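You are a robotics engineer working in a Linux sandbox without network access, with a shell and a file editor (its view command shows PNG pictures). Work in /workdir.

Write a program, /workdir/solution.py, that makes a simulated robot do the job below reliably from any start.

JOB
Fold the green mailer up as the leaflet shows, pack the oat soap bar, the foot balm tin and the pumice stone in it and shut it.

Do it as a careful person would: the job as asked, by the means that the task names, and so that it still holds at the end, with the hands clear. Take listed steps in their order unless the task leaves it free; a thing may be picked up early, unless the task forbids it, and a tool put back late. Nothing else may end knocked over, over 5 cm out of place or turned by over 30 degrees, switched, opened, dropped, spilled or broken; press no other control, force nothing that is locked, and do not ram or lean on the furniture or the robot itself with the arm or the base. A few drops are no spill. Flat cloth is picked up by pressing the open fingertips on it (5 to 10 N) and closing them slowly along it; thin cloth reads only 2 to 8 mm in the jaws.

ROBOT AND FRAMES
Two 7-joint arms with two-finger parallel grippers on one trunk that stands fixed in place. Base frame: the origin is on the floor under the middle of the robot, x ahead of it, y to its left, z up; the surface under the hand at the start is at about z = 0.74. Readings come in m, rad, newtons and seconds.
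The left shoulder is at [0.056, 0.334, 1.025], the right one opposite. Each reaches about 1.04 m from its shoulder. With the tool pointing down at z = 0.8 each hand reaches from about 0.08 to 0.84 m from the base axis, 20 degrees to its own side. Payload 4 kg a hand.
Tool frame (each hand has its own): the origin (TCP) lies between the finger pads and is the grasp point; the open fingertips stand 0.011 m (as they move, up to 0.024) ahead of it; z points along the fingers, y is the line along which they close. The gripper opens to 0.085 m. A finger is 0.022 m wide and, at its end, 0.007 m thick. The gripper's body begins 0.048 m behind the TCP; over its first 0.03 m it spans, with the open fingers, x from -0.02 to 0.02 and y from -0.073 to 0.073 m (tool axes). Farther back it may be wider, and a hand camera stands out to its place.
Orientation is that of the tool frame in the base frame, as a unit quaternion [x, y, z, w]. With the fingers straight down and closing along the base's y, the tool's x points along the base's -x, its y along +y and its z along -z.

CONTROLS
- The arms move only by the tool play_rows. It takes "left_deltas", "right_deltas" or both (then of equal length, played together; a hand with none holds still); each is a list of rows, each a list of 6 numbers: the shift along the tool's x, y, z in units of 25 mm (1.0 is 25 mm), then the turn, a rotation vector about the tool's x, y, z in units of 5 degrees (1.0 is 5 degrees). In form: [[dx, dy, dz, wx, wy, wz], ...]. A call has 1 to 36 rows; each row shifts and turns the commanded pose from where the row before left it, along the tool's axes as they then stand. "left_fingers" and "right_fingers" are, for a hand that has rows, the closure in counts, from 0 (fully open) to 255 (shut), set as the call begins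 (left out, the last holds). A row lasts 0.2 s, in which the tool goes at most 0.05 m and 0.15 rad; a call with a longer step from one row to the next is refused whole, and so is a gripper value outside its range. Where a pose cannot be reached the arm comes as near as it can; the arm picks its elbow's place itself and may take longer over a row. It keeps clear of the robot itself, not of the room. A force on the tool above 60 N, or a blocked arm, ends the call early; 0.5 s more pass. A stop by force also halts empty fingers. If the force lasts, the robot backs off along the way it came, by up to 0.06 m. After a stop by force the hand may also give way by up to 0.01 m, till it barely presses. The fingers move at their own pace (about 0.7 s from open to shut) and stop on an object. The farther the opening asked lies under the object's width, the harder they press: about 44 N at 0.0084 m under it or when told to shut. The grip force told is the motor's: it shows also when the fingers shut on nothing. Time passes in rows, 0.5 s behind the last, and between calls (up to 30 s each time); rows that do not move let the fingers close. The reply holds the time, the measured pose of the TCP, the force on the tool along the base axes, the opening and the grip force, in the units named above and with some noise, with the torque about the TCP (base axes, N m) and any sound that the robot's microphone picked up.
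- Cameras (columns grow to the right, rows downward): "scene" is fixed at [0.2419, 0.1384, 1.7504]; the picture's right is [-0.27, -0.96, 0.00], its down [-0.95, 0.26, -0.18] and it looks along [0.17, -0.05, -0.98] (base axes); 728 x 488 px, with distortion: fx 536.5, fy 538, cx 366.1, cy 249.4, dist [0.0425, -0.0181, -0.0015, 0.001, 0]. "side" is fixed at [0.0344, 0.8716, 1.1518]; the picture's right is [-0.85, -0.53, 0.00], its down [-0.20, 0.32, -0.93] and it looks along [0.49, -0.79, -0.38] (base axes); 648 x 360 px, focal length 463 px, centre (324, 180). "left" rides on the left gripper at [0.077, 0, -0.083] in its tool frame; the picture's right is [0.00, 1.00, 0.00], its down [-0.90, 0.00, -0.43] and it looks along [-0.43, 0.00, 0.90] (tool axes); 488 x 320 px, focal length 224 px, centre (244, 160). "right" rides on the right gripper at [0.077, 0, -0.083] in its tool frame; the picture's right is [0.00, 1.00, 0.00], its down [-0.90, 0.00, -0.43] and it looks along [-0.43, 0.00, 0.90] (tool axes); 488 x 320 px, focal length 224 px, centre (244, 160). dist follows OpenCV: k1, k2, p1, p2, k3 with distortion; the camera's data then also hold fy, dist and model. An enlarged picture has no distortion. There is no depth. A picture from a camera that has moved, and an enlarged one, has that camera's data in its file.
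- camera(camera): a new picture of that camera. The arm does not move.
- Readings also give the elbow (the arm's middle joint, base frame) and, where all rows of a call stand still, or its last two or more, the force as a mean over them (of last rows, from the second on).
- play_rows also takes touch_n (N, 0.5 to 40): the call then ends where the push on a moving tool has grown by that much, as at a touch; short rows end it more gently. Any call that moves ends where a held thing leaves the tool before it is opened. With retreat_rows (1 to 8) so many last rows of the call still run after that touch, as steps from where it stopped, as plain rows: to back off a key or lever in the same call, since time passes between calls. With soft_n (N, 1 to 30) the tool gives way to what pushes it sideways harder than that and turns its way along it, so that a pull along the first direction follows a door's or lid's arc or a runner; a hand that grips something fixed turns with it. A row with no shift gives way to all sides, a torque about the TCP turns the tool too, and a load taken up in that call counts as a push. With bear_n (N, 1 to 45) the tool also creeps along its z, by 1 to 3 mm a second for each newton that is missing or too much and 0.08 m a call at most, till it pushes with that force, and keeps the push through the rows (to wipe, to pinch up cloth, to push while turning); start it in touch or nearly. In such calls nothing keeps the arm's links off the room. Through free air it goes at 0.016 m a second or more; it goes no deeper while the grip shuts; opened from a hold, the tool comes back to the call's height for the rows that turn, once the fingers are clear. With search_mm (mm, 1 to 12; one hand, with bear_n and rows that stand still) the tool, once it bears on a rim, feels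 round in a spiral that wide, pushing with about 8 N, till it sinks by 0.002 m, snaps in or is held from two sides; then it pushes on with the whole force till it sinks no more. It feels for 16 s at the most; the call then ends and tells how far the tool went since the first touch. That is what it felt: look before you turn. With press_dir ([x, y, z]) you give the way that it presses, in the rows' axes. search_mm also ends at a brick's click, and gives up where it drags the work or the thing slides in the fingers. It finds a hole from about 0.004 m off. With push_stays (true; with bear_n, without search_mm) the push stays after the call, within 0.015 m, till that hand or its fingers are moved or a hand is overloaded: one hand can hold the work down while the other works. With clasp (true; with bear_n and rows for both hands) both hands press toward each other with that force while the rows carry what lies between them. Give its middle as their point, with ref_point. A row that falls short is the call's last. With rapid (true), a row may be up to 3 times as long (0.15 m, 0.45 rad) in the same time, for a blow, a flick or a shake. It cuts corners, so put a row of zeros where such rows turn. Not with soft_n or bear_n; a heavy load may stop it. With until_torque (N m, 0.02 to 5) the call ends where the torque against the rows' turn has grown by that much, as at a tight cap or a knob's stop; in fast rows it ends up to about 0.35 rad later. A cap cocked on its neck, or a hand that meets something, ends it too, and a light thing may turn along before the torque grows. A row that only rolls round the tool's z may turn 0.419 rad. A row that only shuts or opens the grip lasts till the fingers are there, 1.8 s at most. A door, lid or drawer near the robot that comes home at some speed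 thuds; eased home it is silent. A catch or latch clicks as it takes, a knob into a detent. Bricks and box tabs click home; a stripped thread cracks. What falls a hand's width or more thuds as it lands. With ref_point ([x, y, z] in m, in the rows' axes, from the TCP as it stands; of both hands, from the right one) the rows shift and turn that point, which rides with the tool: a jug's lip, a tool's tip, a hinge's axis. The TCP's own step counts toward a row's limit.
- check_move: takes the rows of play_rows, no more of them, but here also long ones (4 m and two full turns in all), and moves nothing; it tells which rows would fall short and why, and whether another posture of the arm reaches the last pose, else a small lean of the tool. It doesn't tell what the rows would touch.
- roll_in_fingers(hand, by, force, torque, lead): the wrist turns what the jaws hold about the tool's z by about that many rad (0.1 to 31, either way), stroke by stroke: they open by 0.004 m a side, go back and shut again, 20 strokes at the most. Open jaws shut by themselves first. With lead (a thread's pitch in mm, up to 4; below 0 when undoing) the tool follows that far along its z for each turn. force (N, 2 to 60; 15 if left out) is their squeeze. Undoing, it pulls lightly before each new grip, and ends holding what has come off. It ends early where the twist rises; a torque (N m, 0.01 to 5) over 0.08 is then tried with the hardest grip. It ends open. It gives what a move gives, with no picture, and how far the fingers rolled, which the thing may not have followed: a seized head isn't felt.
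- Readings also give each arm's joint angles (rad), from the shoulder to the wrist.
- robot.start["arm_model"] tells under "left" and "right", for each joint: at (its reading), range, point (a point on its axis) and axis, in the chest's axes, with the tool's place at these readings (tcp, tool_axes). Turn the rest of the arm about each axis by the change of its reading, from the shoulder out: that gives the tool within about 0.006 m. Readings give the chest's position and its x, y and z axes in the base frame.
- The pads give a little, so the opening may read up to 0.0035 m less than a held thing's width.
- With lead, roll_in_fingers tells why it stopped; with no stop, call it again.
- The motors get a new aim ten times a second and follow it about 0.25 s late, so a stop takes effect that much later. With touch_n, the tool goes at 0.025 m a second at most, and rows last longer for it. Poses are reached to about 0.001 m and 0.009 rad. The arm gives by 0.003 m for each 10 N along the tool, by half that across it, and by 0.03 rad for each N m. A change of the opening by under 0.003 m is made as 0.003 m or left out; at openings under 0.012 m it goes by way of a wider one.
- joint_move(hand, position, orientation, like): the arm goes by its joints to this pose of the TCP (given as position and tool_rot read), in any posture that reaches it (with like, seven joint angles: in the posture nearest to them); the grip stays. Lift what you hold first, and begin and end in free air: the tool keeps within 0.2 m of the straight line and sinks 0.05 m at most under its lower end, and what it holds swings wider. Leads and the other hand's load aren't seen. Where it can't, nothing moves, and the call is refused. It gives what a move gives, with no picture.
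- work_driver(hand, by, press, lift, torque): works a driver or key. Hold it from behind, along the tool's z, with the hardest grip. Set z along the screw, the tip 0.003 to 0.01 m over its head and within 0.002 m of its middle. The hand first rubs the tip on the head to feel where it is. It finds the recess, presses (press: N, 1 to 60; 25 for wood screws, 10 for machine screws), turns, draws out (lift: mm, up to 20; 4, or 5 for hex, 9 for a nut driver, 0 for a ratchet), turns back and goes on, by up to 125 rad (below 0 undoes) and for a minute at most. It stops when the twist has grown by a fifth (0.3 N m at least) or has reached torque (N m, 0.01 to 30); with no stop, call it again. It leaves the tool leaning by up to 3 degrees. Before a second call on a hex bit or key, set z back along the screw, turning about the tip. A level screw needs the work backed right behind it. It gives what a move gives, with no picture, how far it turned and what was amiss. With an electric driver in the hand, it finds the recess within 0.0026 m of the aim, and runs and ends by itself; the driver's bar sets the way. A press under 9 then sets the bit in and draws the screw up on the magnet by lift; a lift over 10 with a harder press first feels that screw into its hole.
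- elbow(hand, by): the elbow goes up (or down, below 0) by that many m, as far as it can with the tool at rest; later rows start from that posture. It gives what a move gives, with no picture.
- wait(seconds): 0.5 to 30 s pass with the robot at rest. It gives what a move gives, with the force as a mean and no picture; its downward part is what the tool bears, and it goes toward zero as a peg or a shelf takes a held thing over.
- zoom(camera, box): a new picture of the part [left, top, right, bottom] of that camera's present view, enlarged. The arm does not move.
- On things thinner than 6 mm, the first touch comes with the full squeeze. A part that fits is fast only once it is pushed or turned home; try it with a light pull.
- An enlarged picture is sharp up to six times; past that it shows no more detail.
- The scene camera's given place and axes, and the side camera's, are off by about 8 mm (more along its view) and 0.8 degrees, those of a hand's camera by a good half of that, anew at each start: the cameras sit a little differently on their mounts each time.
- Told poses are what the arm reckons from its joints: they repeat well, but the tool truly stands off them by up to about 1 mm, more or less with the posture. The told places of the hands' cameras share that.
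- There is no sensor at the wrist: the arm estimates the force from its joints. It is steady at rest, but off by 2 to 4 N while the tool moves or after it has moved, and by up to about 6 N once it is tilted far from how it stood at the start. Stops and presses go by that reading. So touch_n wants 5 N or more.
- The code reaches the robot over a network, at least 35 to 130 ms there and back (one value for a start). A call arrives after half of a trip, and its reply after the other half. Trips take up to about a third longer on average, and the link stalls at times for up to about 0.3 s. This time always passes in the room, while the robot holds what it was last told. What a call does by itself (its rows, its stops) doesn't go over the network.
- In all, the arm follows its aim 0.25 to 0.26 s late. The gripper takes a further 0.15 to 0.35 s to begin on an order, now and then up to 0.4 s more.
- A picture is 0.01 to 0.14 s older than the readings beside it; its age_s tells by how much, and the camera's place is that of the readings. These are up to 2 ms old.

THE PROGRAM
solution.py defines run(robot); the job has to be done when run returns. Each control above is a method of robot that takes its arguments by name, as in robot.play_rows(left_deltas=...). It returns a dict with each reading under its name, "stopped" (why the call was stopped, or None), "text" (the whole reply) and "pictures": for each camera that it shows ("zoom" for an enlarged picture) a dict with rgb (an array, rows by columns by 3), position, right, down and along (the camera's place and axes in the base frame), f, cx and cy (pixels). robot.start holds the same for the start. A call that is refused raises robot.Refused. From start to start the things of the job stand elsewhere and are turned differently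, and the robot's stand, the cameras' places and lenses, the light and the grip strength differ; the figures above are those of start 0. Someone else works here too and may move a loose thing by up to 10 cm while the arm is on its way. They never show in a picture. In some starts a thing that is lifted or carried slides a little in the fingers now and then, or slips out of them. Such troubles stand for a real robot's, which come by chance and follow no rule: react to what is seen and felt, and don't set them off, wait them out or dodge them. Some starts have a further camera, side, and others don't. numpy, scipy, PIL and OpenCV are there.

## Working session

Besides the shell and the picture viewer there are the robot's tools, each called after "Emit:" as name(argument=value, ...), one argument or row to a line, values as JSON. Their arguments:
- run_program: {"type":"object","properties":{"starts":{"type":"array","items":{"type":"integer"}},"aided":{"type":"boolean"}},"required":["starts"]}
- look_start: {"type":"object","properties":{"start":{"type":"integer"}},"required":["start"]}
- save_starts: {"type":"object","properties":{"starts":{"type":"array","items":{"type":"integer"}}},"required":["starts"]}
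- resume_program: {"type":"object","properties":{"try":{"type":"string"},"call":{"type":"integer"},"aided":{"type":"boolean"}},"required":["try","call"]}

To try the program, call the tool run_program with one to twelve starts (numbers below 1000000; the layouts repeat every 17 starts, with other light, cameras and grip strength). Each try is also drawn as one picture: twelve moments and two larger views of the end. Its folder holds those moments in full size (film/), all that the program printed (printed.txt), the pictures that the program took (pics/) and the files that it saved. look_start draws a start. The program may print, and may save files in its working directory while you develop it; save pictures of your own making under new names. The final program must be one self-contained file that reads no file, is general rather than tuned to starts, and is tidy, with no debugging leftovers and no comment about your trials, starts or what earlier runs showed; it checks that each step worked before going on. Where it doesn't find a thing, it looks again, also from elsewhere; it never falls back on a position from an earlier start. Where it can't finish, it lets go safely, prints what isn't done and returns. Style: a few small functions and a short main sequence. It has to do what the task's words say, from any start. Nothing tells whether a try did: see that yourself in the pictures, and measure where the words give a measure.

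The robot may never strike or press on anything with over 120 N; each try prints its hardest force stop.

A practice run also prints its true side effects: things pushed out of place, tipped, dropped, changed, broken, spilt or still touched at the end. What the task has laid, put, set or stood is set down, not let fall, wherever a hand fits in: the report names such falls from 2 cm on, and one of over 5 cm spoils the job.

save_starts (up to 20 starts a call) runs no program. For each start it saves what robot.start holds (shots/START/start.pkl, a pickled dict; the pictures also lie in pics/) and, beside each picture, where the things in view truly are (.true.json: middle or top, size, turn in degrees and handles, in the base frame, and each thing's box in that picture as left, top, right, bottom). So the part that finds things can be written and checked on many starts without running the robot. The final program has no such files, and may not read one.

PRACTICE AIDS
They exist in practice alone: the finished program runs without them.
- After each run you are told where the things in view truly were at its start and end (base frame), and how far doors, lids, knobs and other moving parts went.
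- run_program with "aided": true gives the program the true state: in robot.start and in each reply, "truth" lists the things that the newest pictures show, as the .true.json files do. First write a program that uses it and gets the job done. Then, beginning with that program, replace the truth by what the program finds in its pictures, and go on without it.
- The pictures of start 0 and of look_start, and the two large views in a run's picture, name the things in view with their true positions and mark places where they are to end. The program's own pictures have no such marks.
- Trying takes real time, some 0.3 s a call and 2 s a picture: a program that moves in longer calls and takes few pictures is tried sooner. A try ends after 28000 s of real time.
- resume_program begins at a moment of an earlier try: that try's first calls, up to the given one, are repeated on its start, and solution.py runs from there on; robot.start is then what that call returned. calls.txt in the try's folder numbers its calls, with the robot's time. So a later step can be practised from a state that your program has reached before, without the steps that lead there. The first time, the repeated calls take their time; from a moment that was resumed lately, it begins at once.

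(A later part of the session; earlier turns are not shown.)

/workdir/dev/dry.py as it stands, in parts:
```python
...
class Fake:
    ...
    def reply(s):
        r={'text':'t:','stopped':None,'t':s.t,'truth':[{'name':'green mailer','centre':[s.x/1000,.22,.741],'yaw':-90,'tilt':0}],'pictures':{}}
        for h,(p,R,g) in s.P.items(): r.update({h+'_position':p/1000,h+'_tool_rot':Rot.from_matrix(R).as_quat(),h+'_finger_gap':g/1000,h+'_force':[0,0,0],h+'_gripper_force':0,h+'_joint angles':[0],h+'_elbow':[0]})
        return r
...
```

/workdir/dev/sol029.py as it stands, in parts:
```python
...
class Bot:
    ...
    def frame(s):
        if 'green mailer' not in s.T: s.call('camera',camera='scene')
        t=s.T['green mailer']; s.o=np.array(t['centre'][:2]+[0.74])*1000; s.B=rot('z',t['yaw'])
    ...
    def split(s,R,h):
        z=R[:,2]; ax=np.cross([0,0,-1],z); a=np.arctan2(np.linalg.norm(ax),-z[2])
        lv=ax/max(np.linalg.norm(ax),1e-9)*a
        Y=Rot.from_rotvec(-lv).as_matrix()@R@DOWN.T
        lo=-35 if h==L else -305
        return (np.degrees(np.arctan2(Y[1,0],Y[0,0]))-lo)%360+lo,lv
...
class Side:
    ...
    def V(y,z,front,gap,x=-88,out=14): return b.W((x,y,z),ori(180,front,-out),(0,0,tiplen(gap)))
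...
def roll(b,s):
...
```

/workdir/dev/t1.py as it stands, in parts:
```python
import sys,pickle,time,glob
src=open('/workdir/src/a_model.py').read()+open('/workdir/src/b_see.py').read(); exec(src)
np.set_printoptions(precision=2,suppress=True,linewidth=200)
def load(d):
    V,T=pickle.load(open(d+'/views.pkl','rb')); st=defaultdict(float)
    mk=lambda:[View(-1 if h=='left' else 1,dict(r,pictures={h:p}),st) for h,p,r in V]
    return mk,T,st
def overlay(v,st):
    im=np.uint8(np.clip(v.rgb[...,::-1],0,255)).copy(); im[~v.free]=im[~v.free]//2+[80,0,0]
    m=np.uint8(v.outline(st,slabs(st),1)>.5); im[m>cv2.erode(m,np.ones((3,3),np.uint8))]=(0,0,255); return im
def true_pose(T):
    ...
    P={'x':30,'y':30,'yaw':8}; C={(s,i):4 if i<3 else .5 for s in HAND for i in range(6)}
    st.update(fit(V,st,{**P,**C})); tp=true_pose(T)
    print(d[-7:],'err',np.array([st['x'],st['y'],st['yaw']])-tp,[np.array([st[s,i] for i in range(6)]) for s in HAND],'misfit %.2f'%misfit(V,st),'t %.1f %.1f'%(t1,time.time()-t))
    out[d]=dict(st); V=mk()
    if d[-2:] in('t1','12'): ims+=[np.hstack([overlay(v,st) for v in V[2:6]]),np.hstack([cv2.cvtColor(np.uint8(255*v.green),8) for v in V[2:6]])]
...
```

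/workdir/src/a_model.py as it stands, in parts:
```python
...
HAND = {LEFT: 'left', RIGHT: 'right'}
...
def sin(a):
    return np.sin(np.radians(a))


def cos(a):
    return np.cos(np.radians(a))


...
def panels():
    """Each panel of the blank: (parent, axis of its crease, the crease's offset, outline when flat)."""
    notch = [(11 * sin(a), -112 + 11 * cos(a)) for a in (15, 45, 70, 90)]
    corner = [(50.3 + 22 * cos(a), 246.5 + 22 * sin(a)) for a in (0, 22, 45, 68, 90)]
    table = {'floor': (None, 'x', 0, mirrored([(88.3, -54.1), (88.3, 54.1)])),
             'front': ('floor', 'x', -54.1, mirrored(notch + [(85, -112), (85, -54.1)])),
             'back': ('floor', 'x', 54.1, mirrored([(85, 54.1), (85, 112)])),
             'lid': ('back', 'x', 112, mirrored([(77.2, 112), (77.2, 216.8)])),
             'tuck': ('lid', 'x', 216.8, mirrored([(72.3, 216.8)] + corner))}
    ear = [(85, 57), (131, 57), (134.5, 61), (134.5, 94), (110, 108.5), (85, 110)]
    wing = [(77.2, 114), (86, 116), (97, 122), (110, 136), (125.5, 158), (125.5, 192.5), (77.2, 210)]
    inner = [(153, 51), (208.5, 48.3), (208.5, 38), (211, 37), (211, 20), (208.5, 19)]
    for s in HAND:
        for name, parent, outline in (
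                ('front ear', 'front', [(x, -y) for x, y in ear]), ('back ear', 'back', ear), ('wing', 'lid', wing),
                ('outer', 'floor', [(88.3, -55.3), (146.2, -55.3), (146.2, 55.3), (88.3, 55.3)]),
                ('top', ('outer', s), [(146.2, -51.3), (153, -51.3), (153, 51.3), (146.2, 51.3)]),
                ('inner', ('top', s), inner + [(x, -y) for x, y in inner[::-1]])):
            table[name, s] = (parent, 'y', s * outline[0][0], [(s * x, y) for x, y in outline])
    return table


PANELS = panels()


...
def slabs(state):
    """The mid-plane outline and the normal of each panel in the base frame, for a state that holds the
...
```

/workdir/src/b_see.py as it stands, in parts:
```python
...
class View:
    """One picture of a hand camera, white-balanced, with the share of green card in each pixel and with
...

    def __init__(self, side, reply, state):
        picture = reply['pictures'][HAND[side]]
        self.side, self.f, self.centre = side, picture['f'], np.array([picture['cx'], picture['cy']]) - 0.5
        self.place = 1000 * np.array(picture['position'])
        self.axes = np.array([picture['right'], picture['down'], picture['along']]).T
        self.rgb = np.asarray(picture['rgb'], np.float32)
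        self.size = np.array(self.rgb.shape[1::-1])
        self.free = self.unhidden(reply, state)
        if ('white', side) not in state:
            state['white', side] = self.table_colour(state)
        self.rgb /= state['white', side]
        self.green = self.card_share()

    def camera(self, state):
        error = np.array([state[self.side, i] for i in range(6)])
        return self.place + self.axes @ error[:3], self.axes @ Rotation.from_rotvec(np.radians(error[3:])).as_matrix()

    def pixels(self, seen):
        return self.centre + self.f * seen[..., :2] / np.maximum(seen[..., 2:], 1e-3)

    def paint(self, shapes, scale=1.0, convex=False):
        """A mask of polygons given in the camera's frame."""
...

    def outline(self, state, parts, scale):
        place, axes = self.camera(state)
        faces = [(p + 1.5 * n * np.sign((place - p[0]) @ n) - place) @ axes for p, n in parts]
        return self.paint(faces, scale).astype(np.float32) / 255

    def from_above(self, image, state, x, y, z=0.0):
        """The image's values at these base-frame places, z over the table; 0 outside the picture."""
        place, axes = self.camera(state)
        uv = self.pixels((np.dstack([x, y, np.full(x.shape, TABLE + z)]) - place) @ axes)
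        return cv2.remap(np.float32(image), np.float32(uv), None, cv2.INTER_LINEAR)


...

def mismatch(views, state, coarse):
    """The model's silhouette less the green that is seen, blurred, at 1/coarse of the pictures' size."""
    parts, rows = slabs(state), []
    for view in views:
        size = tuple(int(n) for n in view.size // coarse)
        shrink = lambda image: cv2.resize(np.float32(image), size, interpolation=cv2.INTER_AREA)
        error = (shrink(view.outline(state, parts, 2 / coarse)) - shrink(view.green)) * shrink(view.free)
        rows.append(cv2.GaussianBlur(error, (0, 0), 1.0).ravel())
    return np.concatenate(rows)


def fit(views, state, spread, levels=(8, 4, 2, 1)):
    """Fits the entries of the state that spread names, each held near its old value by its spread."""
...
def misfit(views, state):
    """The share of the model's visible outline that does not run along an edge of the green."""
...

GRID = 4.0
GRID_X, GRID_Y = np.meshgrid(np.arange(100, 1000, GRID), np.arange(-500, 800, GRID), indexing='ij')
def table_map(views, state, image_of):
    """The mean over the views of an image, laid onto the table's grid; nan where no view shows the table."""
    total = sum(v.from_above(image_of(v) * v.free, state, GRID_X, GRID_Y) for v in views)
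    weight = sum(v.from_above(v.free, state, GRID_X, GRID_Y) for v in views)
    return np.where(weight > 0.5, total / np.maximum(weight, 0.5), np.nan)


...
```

View /workdir/dev/a.png

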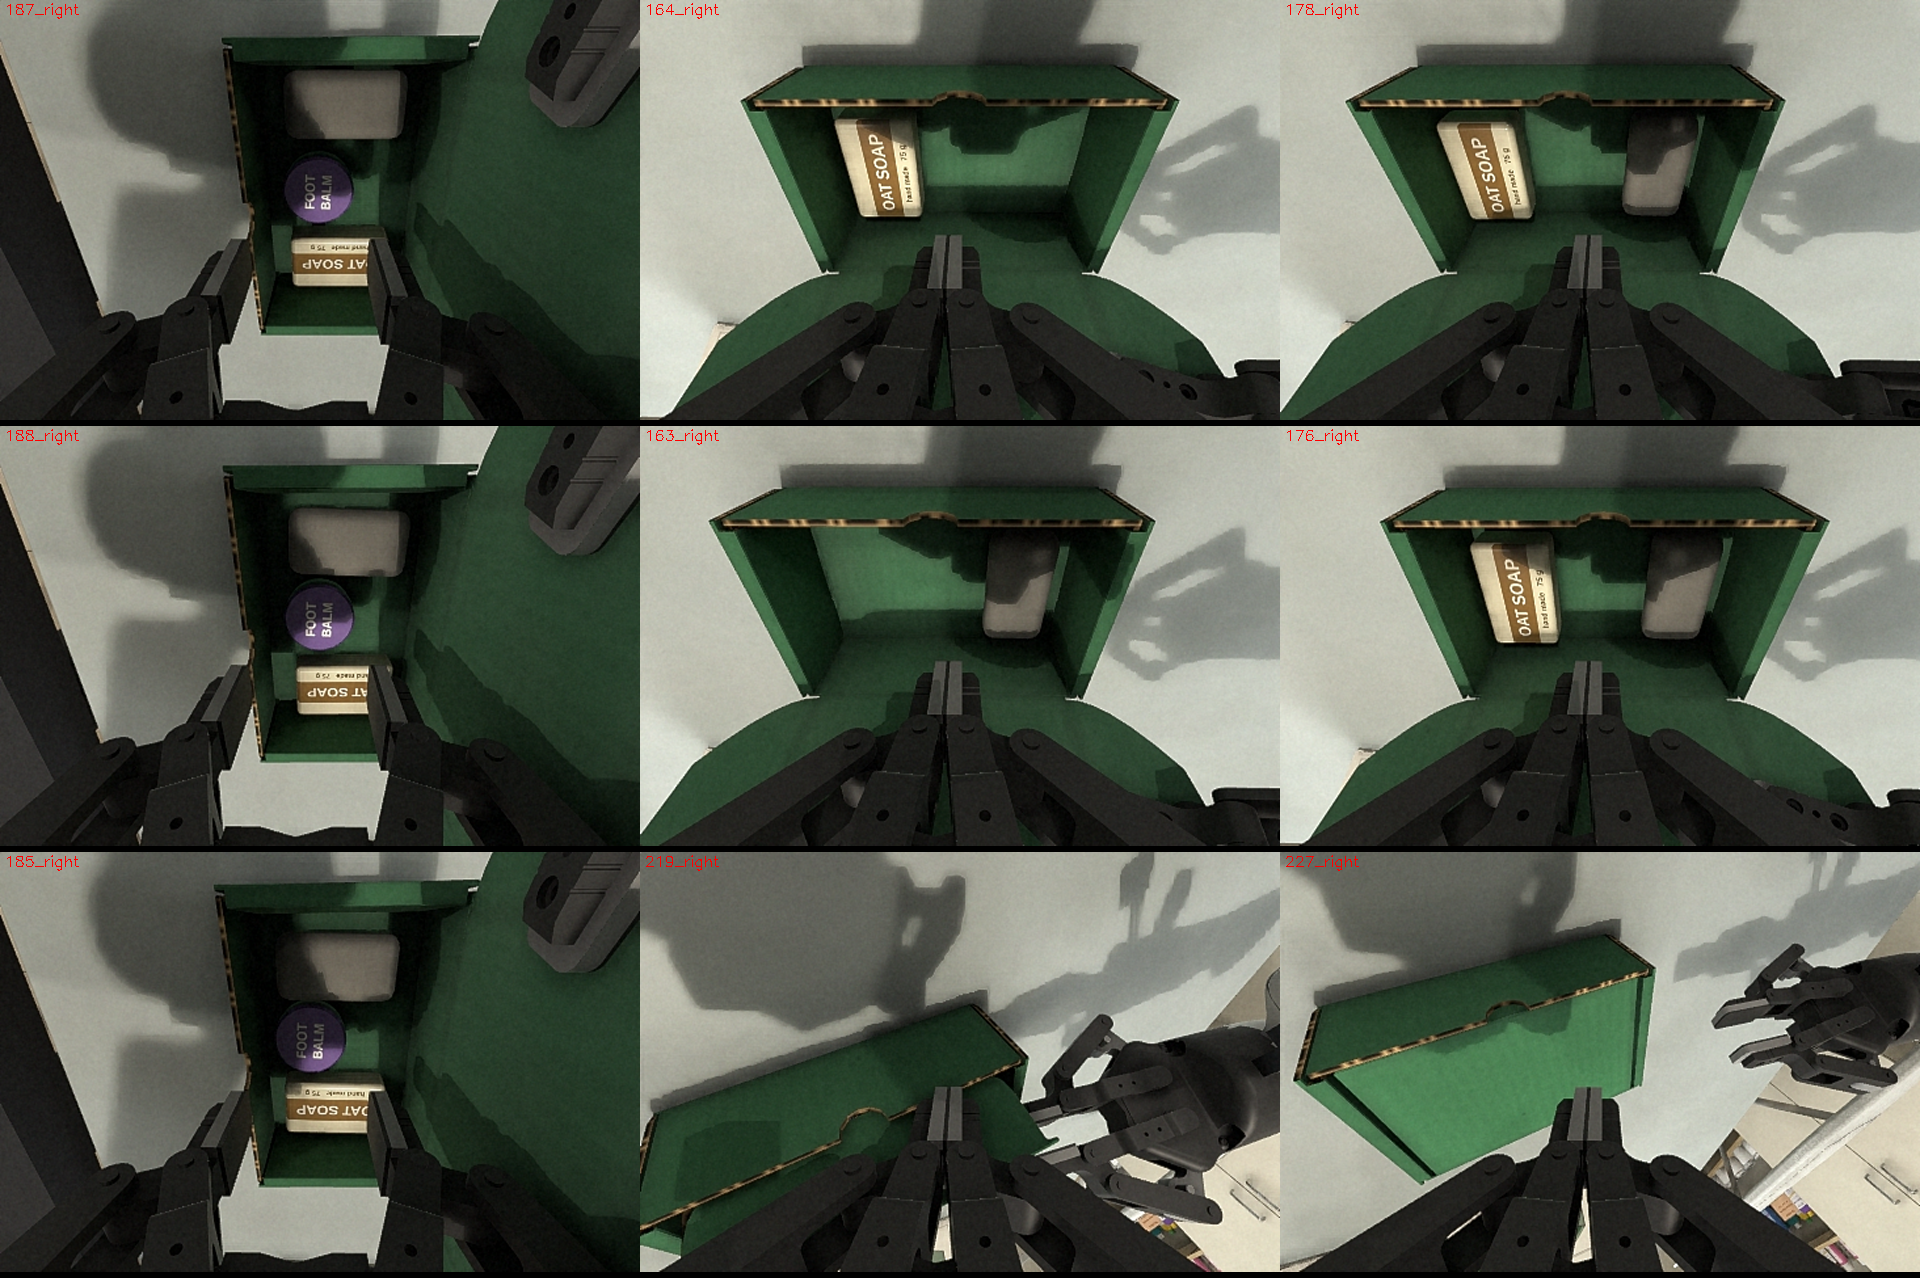

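```bash
cd /workdir && python3 - <<'E'
import re
s=open('src/b_see.py').read()
s=s.replace("""    def __init__(self, side, reply, state):
        picture = reply['pictures'][HAND[side]]
""","""    def __init__(self, side, picture, reply, state):
""")
open('src/b_see.py','w').write(s)
s=open('dev/t1.py').read()
s=s.replace("""    mk=lambda:[View(-1 if h=='left' else 1,dict(r,pictures={h:p}),st) for h,p,r in V]""","""    import json; RD=[c[3] for c in map(json.loads,open(d+'/log.txt')) if c[1]=='play_rows']
    mk=lambda:[View(-1 if h=='left' else 1,p,RD[i//2],st) for i,(h,p,r) in enumerate(V)]""")
open('dev/t1.py','w').write(s)
E
python3 dev/t1.py
```

```text
_start1 err [-0.17  2.46 -0.7 ] [array([-4.95, -0.83,  4.01,  0.58, -0.32,  0.34]), array([3.21, 4.49, 4.14, 0.28, 0.01, 0.  ])] misfit 0.07 t 0.5 4.9
start10 err [ 1.61  0.45 -0.  ] [array([ 1.39,  7.83, -9.13,  0.19,  0.48,  0.3 ]), array([ 0.09,  2.83, -4.85,  0.63,  0.64,  0.07])] misfit 0.09 t 0.4 5.5
start12 err [ 0.44 -0.36  0.01] [array([ 1.3 ,  8.16, -3.01,  0.47,  0.09, -0.19]), array([-2.87,  3.87, -2.61,  0.65,  0.45,  0.06])] misfit 0.04 t 0.3 5.3
start13 err [-0.01 -0.3   0.03] [array([ 4.69,  2.77,  3.01, -0.09,  0.39,  0.14]), array([0.48, 2.55, 0.75, 0.11, 0.22, 0.15])] misfit 0.09 t 0.4 3.2
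_start2 err [ 0.84  1.68 -0.28] [array([ 0.82, -0.12,  6.95,  0.17,  0.04, -0.11]), array([ 3.96,  0.4 ,  3.89, -0.02,  0.1 ,  0.44])] misfit 0.04 t 0.5 4.3
_start3 err [1.13 0.37 0.12] [array([0.51, 3.16, 3.22, 0.34, 0.23, 0.01]), array([-3.36, -0.46,  5.07,  0.8 , -0.19, -0.4 ])] misfit 0.06 t 0.3 3.6
_start4 err [ 0.53  1.7  -0.19] [array([-0.43,  4.01, -7.68,  0.55,  0.46,  0.27]), array([ 1.03,  2.88, -1.87,  0.32,  0.53,  0.18])] misfit 0.04 t 0.4 5.0
_start5 err [-0.23 -0.34 -0.11] [array([ 0.67,  4.61, -0.03,  0.52, -0.5 ,  0.02]), array([-1.71,  7.03, -6.4 ,  0.15,  0.2 ,  0.65])] misfit 0.05 t 0.3 5.2
_start9 err [ 0.14  2.46 -0.33] [array([-3.3 ,  6.76, -0.12,  0.15,  0.19, -0.01]), array([ 1.94, -1.24,  5.5 ,  0.49, -0.13,  0.12])] misfit 0.03 t 0.4 5.2
```

View /workdir/dev/a.png

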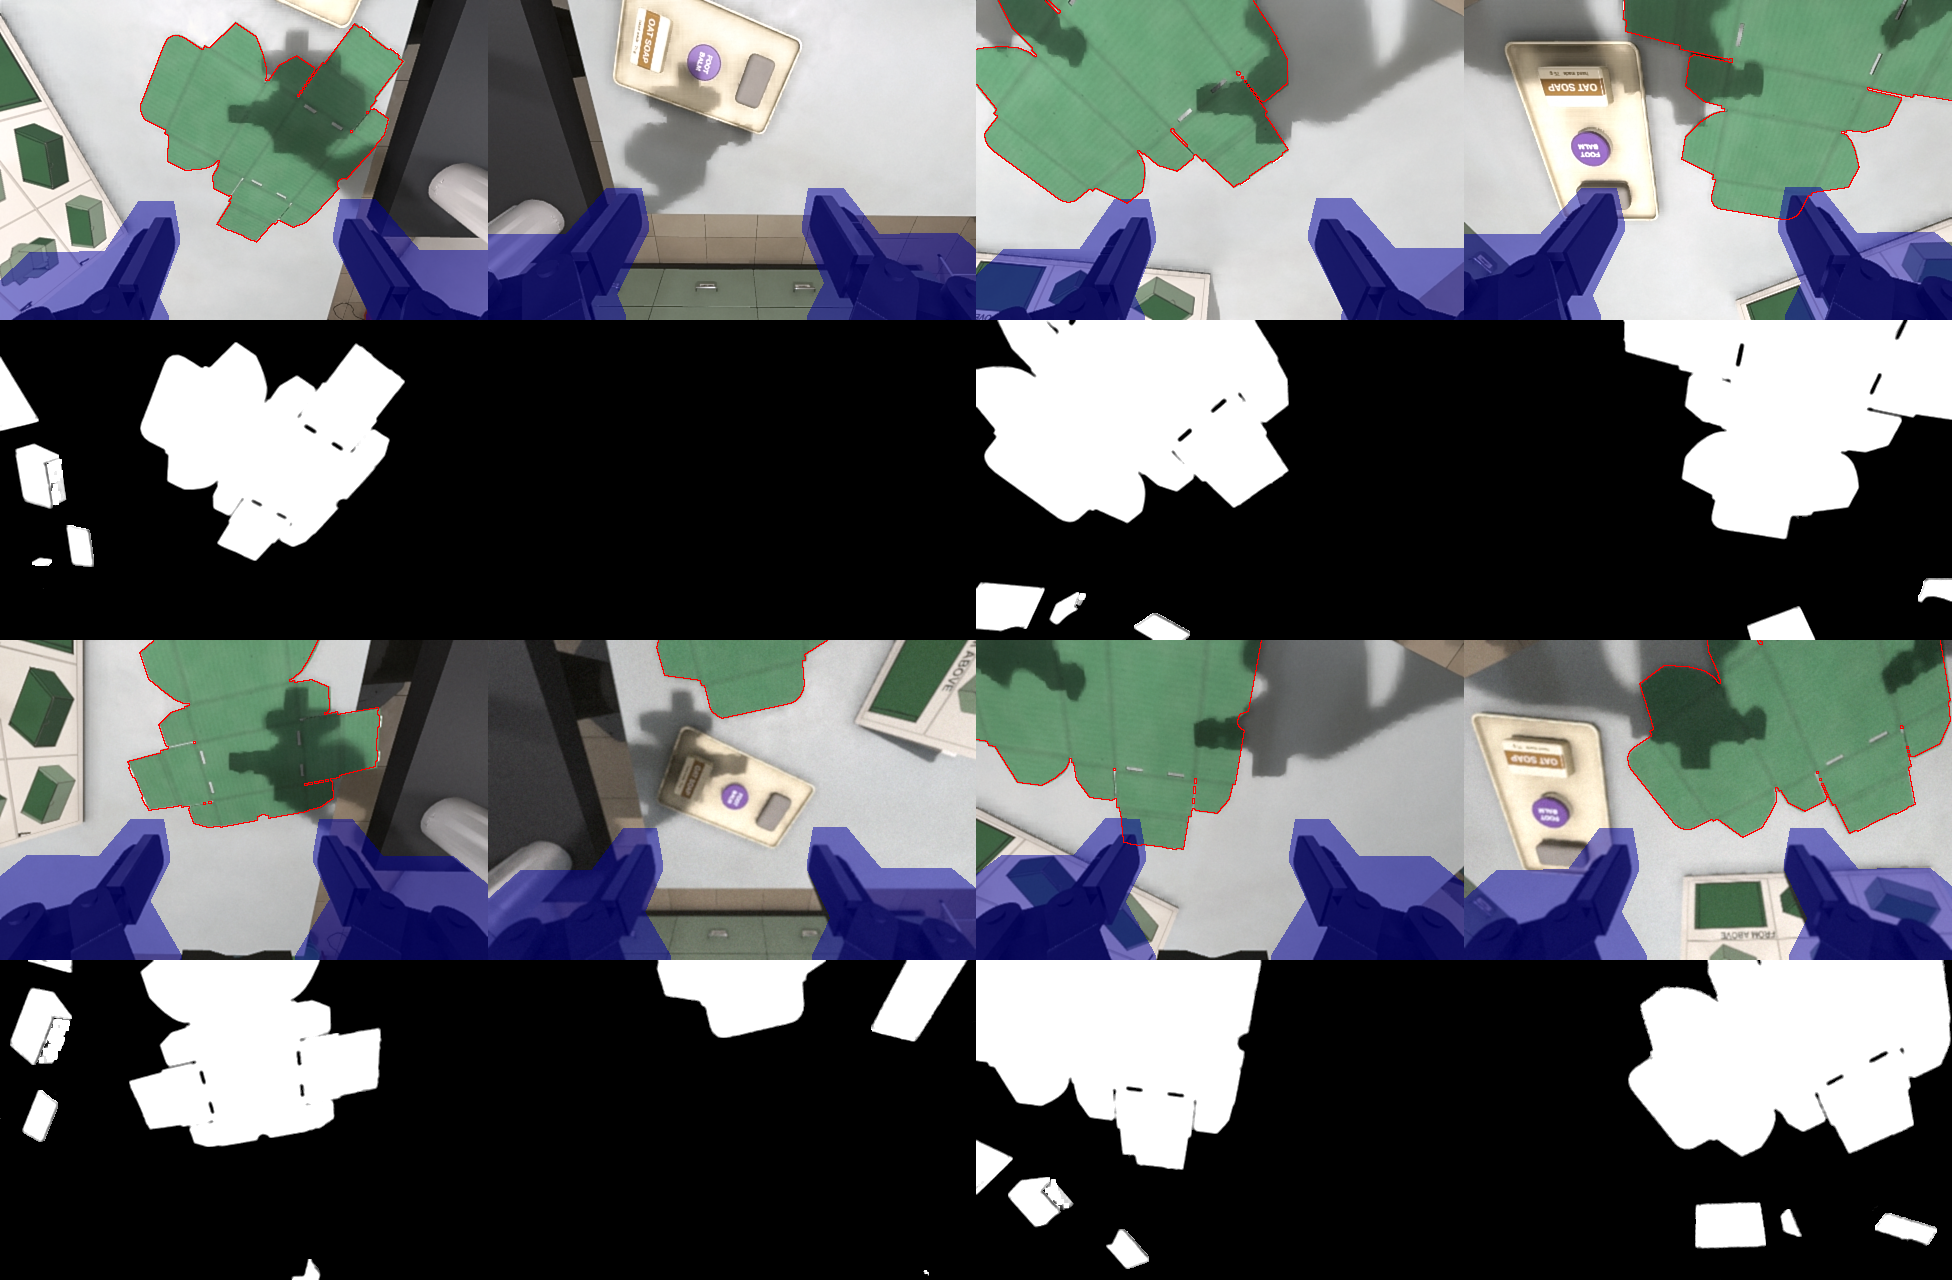

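```bash
cd /workdir && python3 - <<'E'
s=open('src/b_see.py').read()
a=s.index("    def outline(self"); b=s.index("    def from_above")
s=s[:a]+'''    def faces(self, state, parts):
        """Each panel's near face in the camera's frame."""
        place, axes = self.camera(state)
        return [(p + 1.5 * n * np.sign((place - p[0]) @ n) - place) @ axes for p, n in parts]

    def rim(self, state, parts):
        """Points along all panels' edges in the camera's frame, and a step along the edge at each."""
        corners = np.vstack(self.faces(state, parts))
        along = corners[RIM_TO] - corners[RIM_FROM]
        return corners[RIM_FROM] + RIM_SHARE * along, along / np.linalg.norm(along, axis=1, keepdims=True)

    def edges(self, state, parts, width):
        """Which rim points lie on the silhouette, their outward normals, how far out the green ends there
        (up to width pixels) and how far that can be trusted."""
        points, along = self.rim(state, parts)
        at = self.pixels(points)
        normal = (self.pixels(points + along) - at) @ [[0, 1], [-1, 0]]
        stretch = np.linalg.norm(normal, axis=1) + 1e-9
        normal /= stretch[:, None]
        across = np.float32(at[:, None] + np.arange(0.5 - width, width)[:, None] * normal[:, None])
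        sample = lambda image: cv2.remap(np.float32(image), across, None, cv2.INTER_LINEAR)
        model = sample(self.paint(self.faces(state, parts)) / 255)
        step = model[:, :width].mean(1) - model[:, width:].mean(1)
        near = model[:, width - 3] - model[:, width + 2]
        used = (abs(step) > 0.9 - 1 / width) & (abs(near) > 0.9) & (sample(self.free).min(1) > 0.99) & (points[:, 2] > 25)
        offset = sample(self.green).sum(1) - width
        doubt = np.hypot(width / 4, 0.8 * self.f / points[:, 2].clip(1))
        return used, (normal * np.sign(step)[:, None])[used], offset[used], doubt[used]

'''+s[b:]
a=s.index("def mismatch"); b=s.index("GRID = 4.0")
s=s[:a]+'''def fit(views, state, spread, widths=(24, 24, 12, 12, 6, 6, 3, 3)):
    """Fits the entries of the state that spread names, each held near its old value by its spread.
    Returns the new state and the share of the silhouette that runs along an edge of the green."""
    keys, sigma = list(spread), np.array(list(spread.values()), float)
    start, state = np.array([state[k] for k in keys]), state.copy()
    for width in widths:
        parts = slabs(state)
        edges = [view.edges(state, parts, width) for view in views]
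        offset, doubt = (np.concatenate([e[i] for e in edges]) for i in (2, 3))

        def outward(changed):
            moved = defaultdict(float, {**state, **changed})
            parts = slabs(moved)
            return np.concatenate([np.sum(v.pixels(v.rim(moved, parts)[0][used]) * normal, 1)
                                   for v, (used, normal, _, _) in zip(views, edges)])

        here, now = outward({}), np.array([state[k] for k in keys])
        slopes = np.array([(outward({k: state[k] + 0.01}) - here) / 0.01 for k in keys])
        move = np.zeros(len(keys))
        for _ in range(4):
            weight = 1 / (doubt ** 2 + 2 * (offset - move @ slopes) ** 2)
            move = np.linalg.solve(slopes * weight @ slopes.T + np.diag(sigma ** -2),
                                   slopes * weight @ offset + (start - now) / sigma ** 2)
        state.update(zip(keys, now + move))
    return state, np.sum(abs(offset) < 0.8 * width) / max(len(offset), 15)


'''+s[b:]
open('src/b_see.py','w').write(s)
s=open('src/a_model.py').read()
s=s.replace('''PANELS = panels()
''','''def rim_samples(spacing=7):
    """Places along every edge of the panels: the edge's two corners and the share of the way between them."""
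    samples, first = [], 0
    for *_, outline in PANELS.values():
        for i in range(len(outline)):
            j = (i + 1) % len(outline)
            count = int(round(np.linalg.norm(np.subtract(outline[i], outline[j])) / spacing))
            samples += [(first + i, first + j, [(k + 0.5) / count]) for k in range(count)]
        first += len(outline)
    return map(np.array, zip(*samples))


PANELS = panels()
RIM_FROM, RIM_TO, RIM_SHARE = rim_samples()
''')
open('src/a_model.py','w').write(s)
s=open('dev/t1.py').read()
s=s.replace("v.outline(st,slabs(st),1)>.5","v.paint(v.faces(st,slabs(st)))>0").replace("st.update(fit(V,st,{**P,**C}))","s2,q=fit(V,st,{**P,**C},(24,24,12,12,6,6,4,4,3,3)); st.update(s2)").replace("%misfit(V,st)","%q")
s=s.replace("    out[d]=dict(st)","""    for v in V[2:]:
      u,nn,o,_=v.edges(st,slabs(st),4); dep=v.rim(st,slabs(st))[0][u,2]
      for i,e in zip(RIM_FROM[u],o*dep/v.f): RES[i].append(e)
    out[d]=dict(st)""").replace("  out={};","  RES=defaultdict(list);out={};")
s+='''  k=0
  for n,(*_,o) in PANELS.items():
    t=[f"{np.round(o[i],0).astype(int).tolist()}>{np.median(RES[k+i]):+.1f}" for i in range(len(o)) if len(RES[k+i])>25]; k+=len(o)
    if t: print(n,*t)
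'''
open('dev/t1.py','w').write(s)
E
python3 dev/t1.py
```

```text
_start1 err [-0.13  0.08 -0.12] [array([-7.29, -7.3 ,  2.82, -0.19, -0.02, -0.38]), array([ 3.35,  5.16,  4.17,  0.03, -0.08, -0.48])] misfit 1.00 t 0.4 1.0
start10 err [ 0.65 -0.79  0.03] [array([-0.76,  3.21, -9.82, -0.29,  0.72,  0.36]), array([ 3.14, -2.22, -8.26, -0.16, -0.  , -0.09])] misfit 1.00 t 0.4 1.0
start12 err [-0.12 -1.84 -0.  ] [array([ 0.64,  1.9 , -4.95, -0.25,  0.11, -0.35]), array([-2.09, -2.29, -5.41, -0.41,  0.09, -0.08])] misfit 1.00 t 0.4 1.0
start13 err [-0.37 -0.11  0.03] [array([ 7.01,  2.56,  4.8 , -0.05,  0.05,  0.11]), array([ 2.01,  1.06, -0.09, -0.11,  0.06,  0.04])] misfit 1.00 t 0.4 1.1
_start2 err [ 0.78  1.46 -0.29] [array([ 1.33, -2.45,  6.89, -0.13, -0.04, -0.2 ]), array([3.84, 0.65, 4.06, 0.05, 0.08, 0.44])] misfit 1.00 t 0.4 1.1
_start3 err [ 0.26 -0.47  0.02] [array([-0.1 ,  0.48,  2.94,  0.1 ,  0.24,  0.02]), array([-4.97, -1.95,  5.54,  0.63, -0.12, -0.36])] misfit 1.00 t 0.4 1.1
_start4 err [-0.25  1.13 -0.07] [array([ 1.2 , -1.53, -7.27, -0.02,  0.25,  0.01]), array([ 2.6 , -0.06, -3.85, -0.11,  0.22,  0.1 ])] misfit 1.00 t 0.4 1.1
_start5 err [-0.8  -0.83 -0.22] [array([ 0.94,  0.86, -1.01,  0.05, -0.58,  0.02]), array([ 1.37,  4.  , -9.2 , -0.34, -0.38,  0.56])] misfit 1.00 t 0.4 1.0
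_start9 err [-0.25  0.6   0.03] [array([-3.96,  2.  , -0.79, -0.37,  0.24, -0.48]), array([ 0.9 , -2.29,  5.84,  0.21, -0.1 , -0.04])] misfit 1.00 t 0.4 1.0
front [11, -112]>-0.0 [-85, -112]>-0.1
tuck [72, 217]>-0.1 [50, 268]>-0.1 [-72, 246]>-0.2
('front ear', -1) [-134, -61]>+0.2 [-134, -94]>+0.0 [-110, -108]>-0.3
('back ear', -1) [-134, 61]>+0.2 [-134, 94]>-0.1 [-110, 108]>-0.3
('wing', -1) [-86, 116]>-0.4 [-97, 122]>+0.2 [-110, 136]>+0.4 [-126, 158]>+0.3 [-126, 192]>+0.3
('outer', -1) [-88, -55]>-0.1 [-146, 55]>-0.1
('inner', -1) [-153, 51]>-0.1 [-211, 37]>-0.9 [-208, 19]>+0.5 [-211, -20]>-0.9 [-208, -48]>-0.1
('front ear', 1) [134, -61]>+0.1 [134, -94]>+0.0 [110, -108]>-0.1
('back ear', 1) [134, 61]>+0.1 [134, 94]>-0.1 [110, 108]>-0.2
('wing', 1) [86, 116]>-0.4 [97, 122]>+0.2 [110, 136]>+0.4 [126, 158]>+0.2 [126, 192]>+0.2
('outer', 1) [146, 55]>+0.1
('inner', 1) [153, 51]>-0.0 [211, 37]>-0.9 [208, 19]>+0.7 [211, -20]>-1.0 [208, -48]>+0.1
```

```bash
cd /workdir && sed -i 's/(208.5, 48.3), (208.5, 38), (211, 37), (211, 20), (208.5, 19)\]/(208.8, 48.3), (208.8, 38), (210.3, 37), (210.3, 20), (208.8, 19)]/' src/a_model.py && cat >> src/b_see.py <<'E'


def blobs(mask, least):
    """The base-frame x, y of each patch of the table's grid that covers at least so many square mm."""
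    count, labels = cv2.connectedComponents(cv2.morphologyEx(np.uint8(mask), cv2.MORPH_OPEN, np.ones((2, 2), np.uint8)))
    patches = [labels == i for i in range(1, count)]
    return [np.float32(np.c_[GRID_X[p], GRID_Y[p]]) for p in patches if p.sum() * GRID ** 2 > least]


def cells(points):
    return np.int32(np.round((np.asarray(points)[..., 1::-1] - (GRID_Y[0, 0], GRID_X[0, 0])) / GRID))


def filled(polygons, grow=0):
    mask = np.zeros(GRID_X.shape, np.uint8)
    for polygon in polygons:
        cv2.fillPoly(mask, [cells(polygon)], 1)
    return cv2.distanceTransform(1 - mask, cv2.DIST_L2, 5) * GRID <= grow


class Table:
    """The table's near edge, the tray's middle, and how much room there is round the tray and the leaflet."""

    def __init__(self, views, state):
        warm = table_map(views, state, lambda v: (v.rgb[..., 0] - v.rgb[..., 2]) / (v.rgb[..., 1] + 10))
        light = table_map(views, state, lambda v: np.log(v.rgb[..., 1] + 10))
        green = table_map(views, state, lambda v: v.green)
        blank = filled([points for points, _ in slabs(state)], grow=12)
        beside = (abs(GRID_Y - state['y']) < 450) & ~blank
        rise = np.where(beside, np.nan_to_num(np.roll(light, -2, 0) - np.roll(light, 2, 0)), 0).clip(-0.5, 0.5)
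        cooling = np.where(beside, np.nan_to_num(np.roll(warm, 2, 0) - np.roll(warm, -2, 0)), 0).clip(-0.25, 0.25)
        self.edge = GRID_X[np.argmax((rise + 2 * cooling).sum(1) * (GRID_X[:, 0] < state['x'])), 0]
        on_table = (GRID_X > self.edge + 8) & ~blank
        trays = [cv2.minAreaRect(p) for p in blobs((warm > 0.16) & on_table, 12000)]
        tray = min(trays, key=lambda r: abs(min(r[1]) - 155) + abs(max(r[1]) - 255))
        self.tray = np.array(tray[0])
        drawings = np.vstack(blobs((green > 0.5) & on_table & (GRID_X > state['x']) & (abs(GRID_Y - state['y']) < 450), 600))
        self.taken = filled([cv2.boxPoints(tray)]) | filled([cv2.convexHull(drawings)[:, 0]], grow=24)
        self.room = cv2.distanceTransform(np.uint8(~self.taken), cv2.DIST_L2, 5) * GRID
        self.dbg = warm, light, green, trays
E
cat > dev/t2.py <<'E'
exec(open('/workdir/dev/t1.py').read().split("if __name__")[0])
cal=pickle.load(open('/workdir/dev/cal.pkl','rb')); ims=[]
for d in cal:
    mk,T,st=load(d); st.update(cal[d]); V=mk()[:4]; t=Table(V,st)
    rgb=np.uint8(np.nan_to_num(np.dstack([table_map(V,st,lambda v:v.rgb[...,c]) for c in(2,1,0)])).clip(0,255))
    k=np.uint8(t.taken); rgb[k>cv2.erode(k,np.ones((3,3),np.uint8))]=(0,0,255); rgb[abs(GRID_X-t.edge)<1]=(255,0,0)
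    w=cv2.cvtColor(np.uint8((np.nan_to_num(t.dbg[0])*600+50).clip(0,255)),8)
    ims.append(np.vstack([rgb[::-1,::-1],w[::-1,::-1]])); print(d[-7:],t.edge,t.tray,T.get('gift tray',T['foot balm tin'])['centre'],[np.round(r[1]) for r in t.dbg[3]])
ims.append(ims[0]*0); cv2.imwrite('/workdir/dev/a.png',np.vstack([np.hstack(ims[:5]),np.hstack(ims[5:])]))
E
python3 dev/t2.py
```

```text
_start1 224.0 [ 870. -380.] [0.413, -0.032, 0.746] [array([176., 479.]), array([120., 252.])]
start10 324.0 [ 548. -436.] [0.519, -0.128, 0.746] [array([128., 416.])]
start12 276.0 [ 408.08 -153.22] [0.455, -0.176, 0.746] [array([ 80., 468.]), array([150., 144.])]
start13 320.0 [ 546. -434.] [0.522, -0.088, 0.746] [array([132., 420.])]
_start2 232.0 [ 395.6 -142.8] [0.437, -0.129, 0.746] [array([ 84., 488.]), array([159., 154.])]
_start3 372.0 [ 620.13 -187.23] [0.61, -0.187, 0.746] [array([150., 260.]), array([108., 232.])]
_start4 276.0 [ 860. -380.] [0.443, -0.048, 0.746] [array([180., 460.]), array([120., 272.])]
_start5 220.0 [ 478. -486.] [0.391, -0.218, 0.746] [array([ 28., 460.])]
_start9 228.0 [ 471.58 -108.74] [0.466, -0.113, 0.746] [array([129., 518.]), array([251., 150.])]
```

View /workdir/dev/a.png

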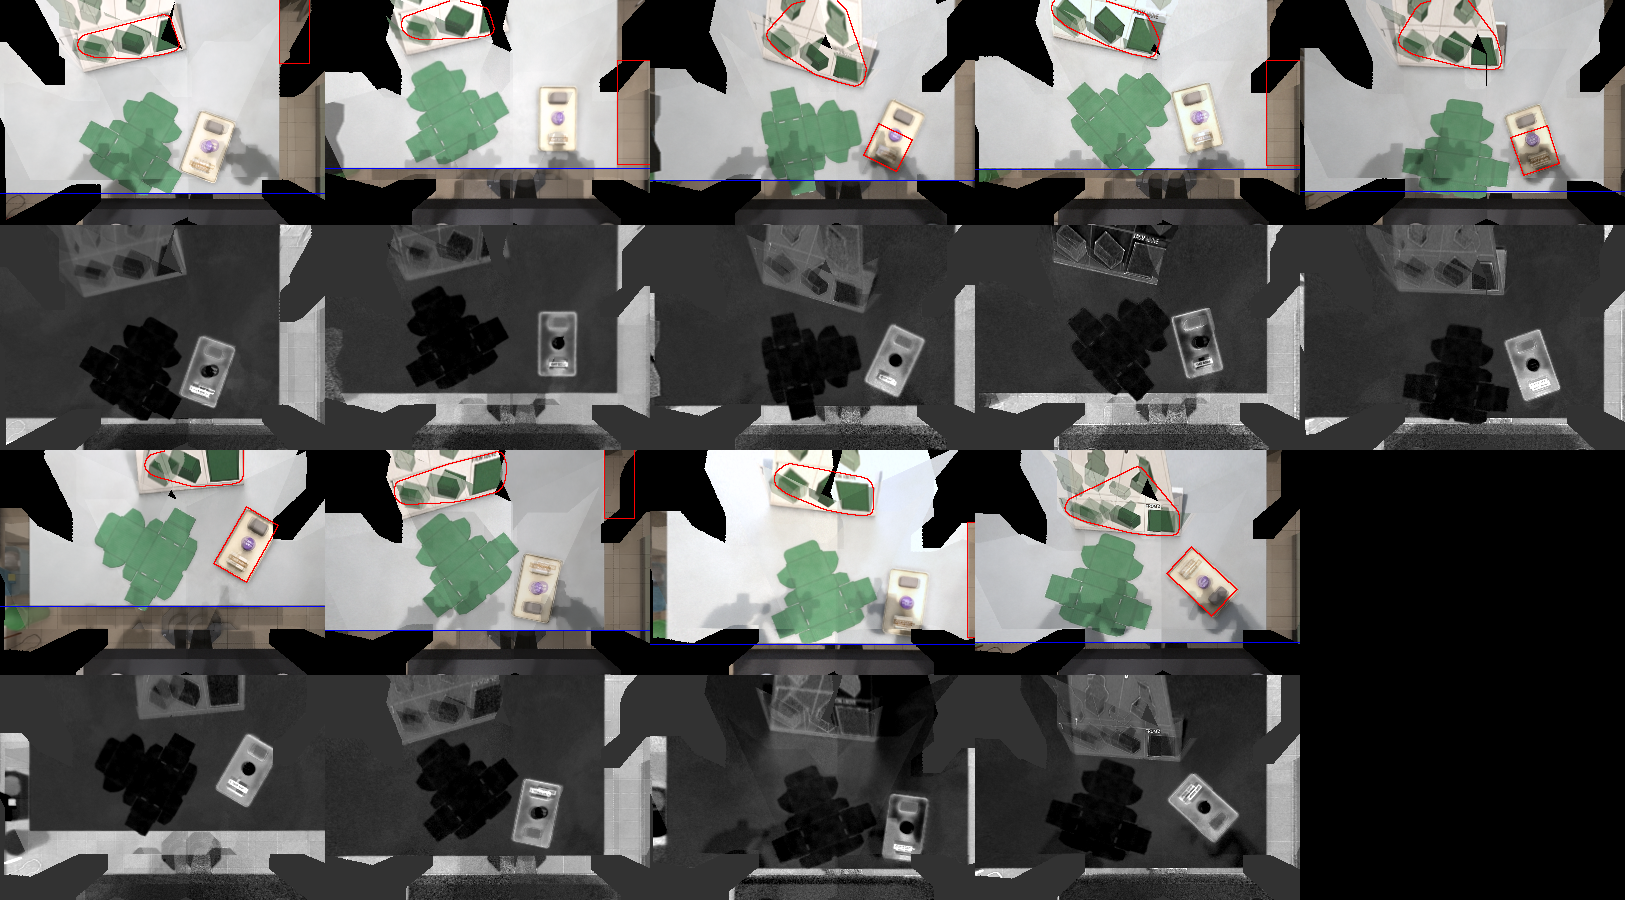

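```bash
cd /workdir && cat > dev/t3.py <<'E'
exec(open('/workdir/dev/t1.py').read().split("if __name__")[0])
cal=pickle.load(open('/workdir/dev/cal.pkl','rb')); ims=[]
for d in cal:
    mk,T,st=load(d); st.update(cal[d]); v=mk()[3]; t=T['foot balm tin']; c=np.array(t['centre'])*1000
    a,b=np.meshgrid(np.arange(-130,130,1.),np.arange(-100,100,1.),indexing='ij'); y=t['yaw']
    X=c[0]+b*cos(y)-a*sin(y); Y=c[1]+b*sin(y)+a*cos(y)
    im=v.from_above(v.rgb,st,X,Y,26); r,g,bl=cv2.split(cv2.GaussianBlur(im,(0,0),1)+8)
    G=lambda f:cv2.cvtColor(np.uint8(f.clip(0,255)),8)
    o=np.uint8(im[...,::-1].clip(0,255)).copy()
    for k in(-78,0,78): cv2.circle(o,(100,130+k),1,(0,0,255),-1)
    ims.append(np.vstack([o,G(100+np.log(r/g)*600),G(100+np.log(g/bl)*400),G(100+(1.5*np.log(r/g)-np.log(g/bl))*600)]))
cv2.imwrite('/workdir/dev/a.png',np.hstack(ims))
E
python3 dev/t3.py && echo ok
```

```text
ok
```

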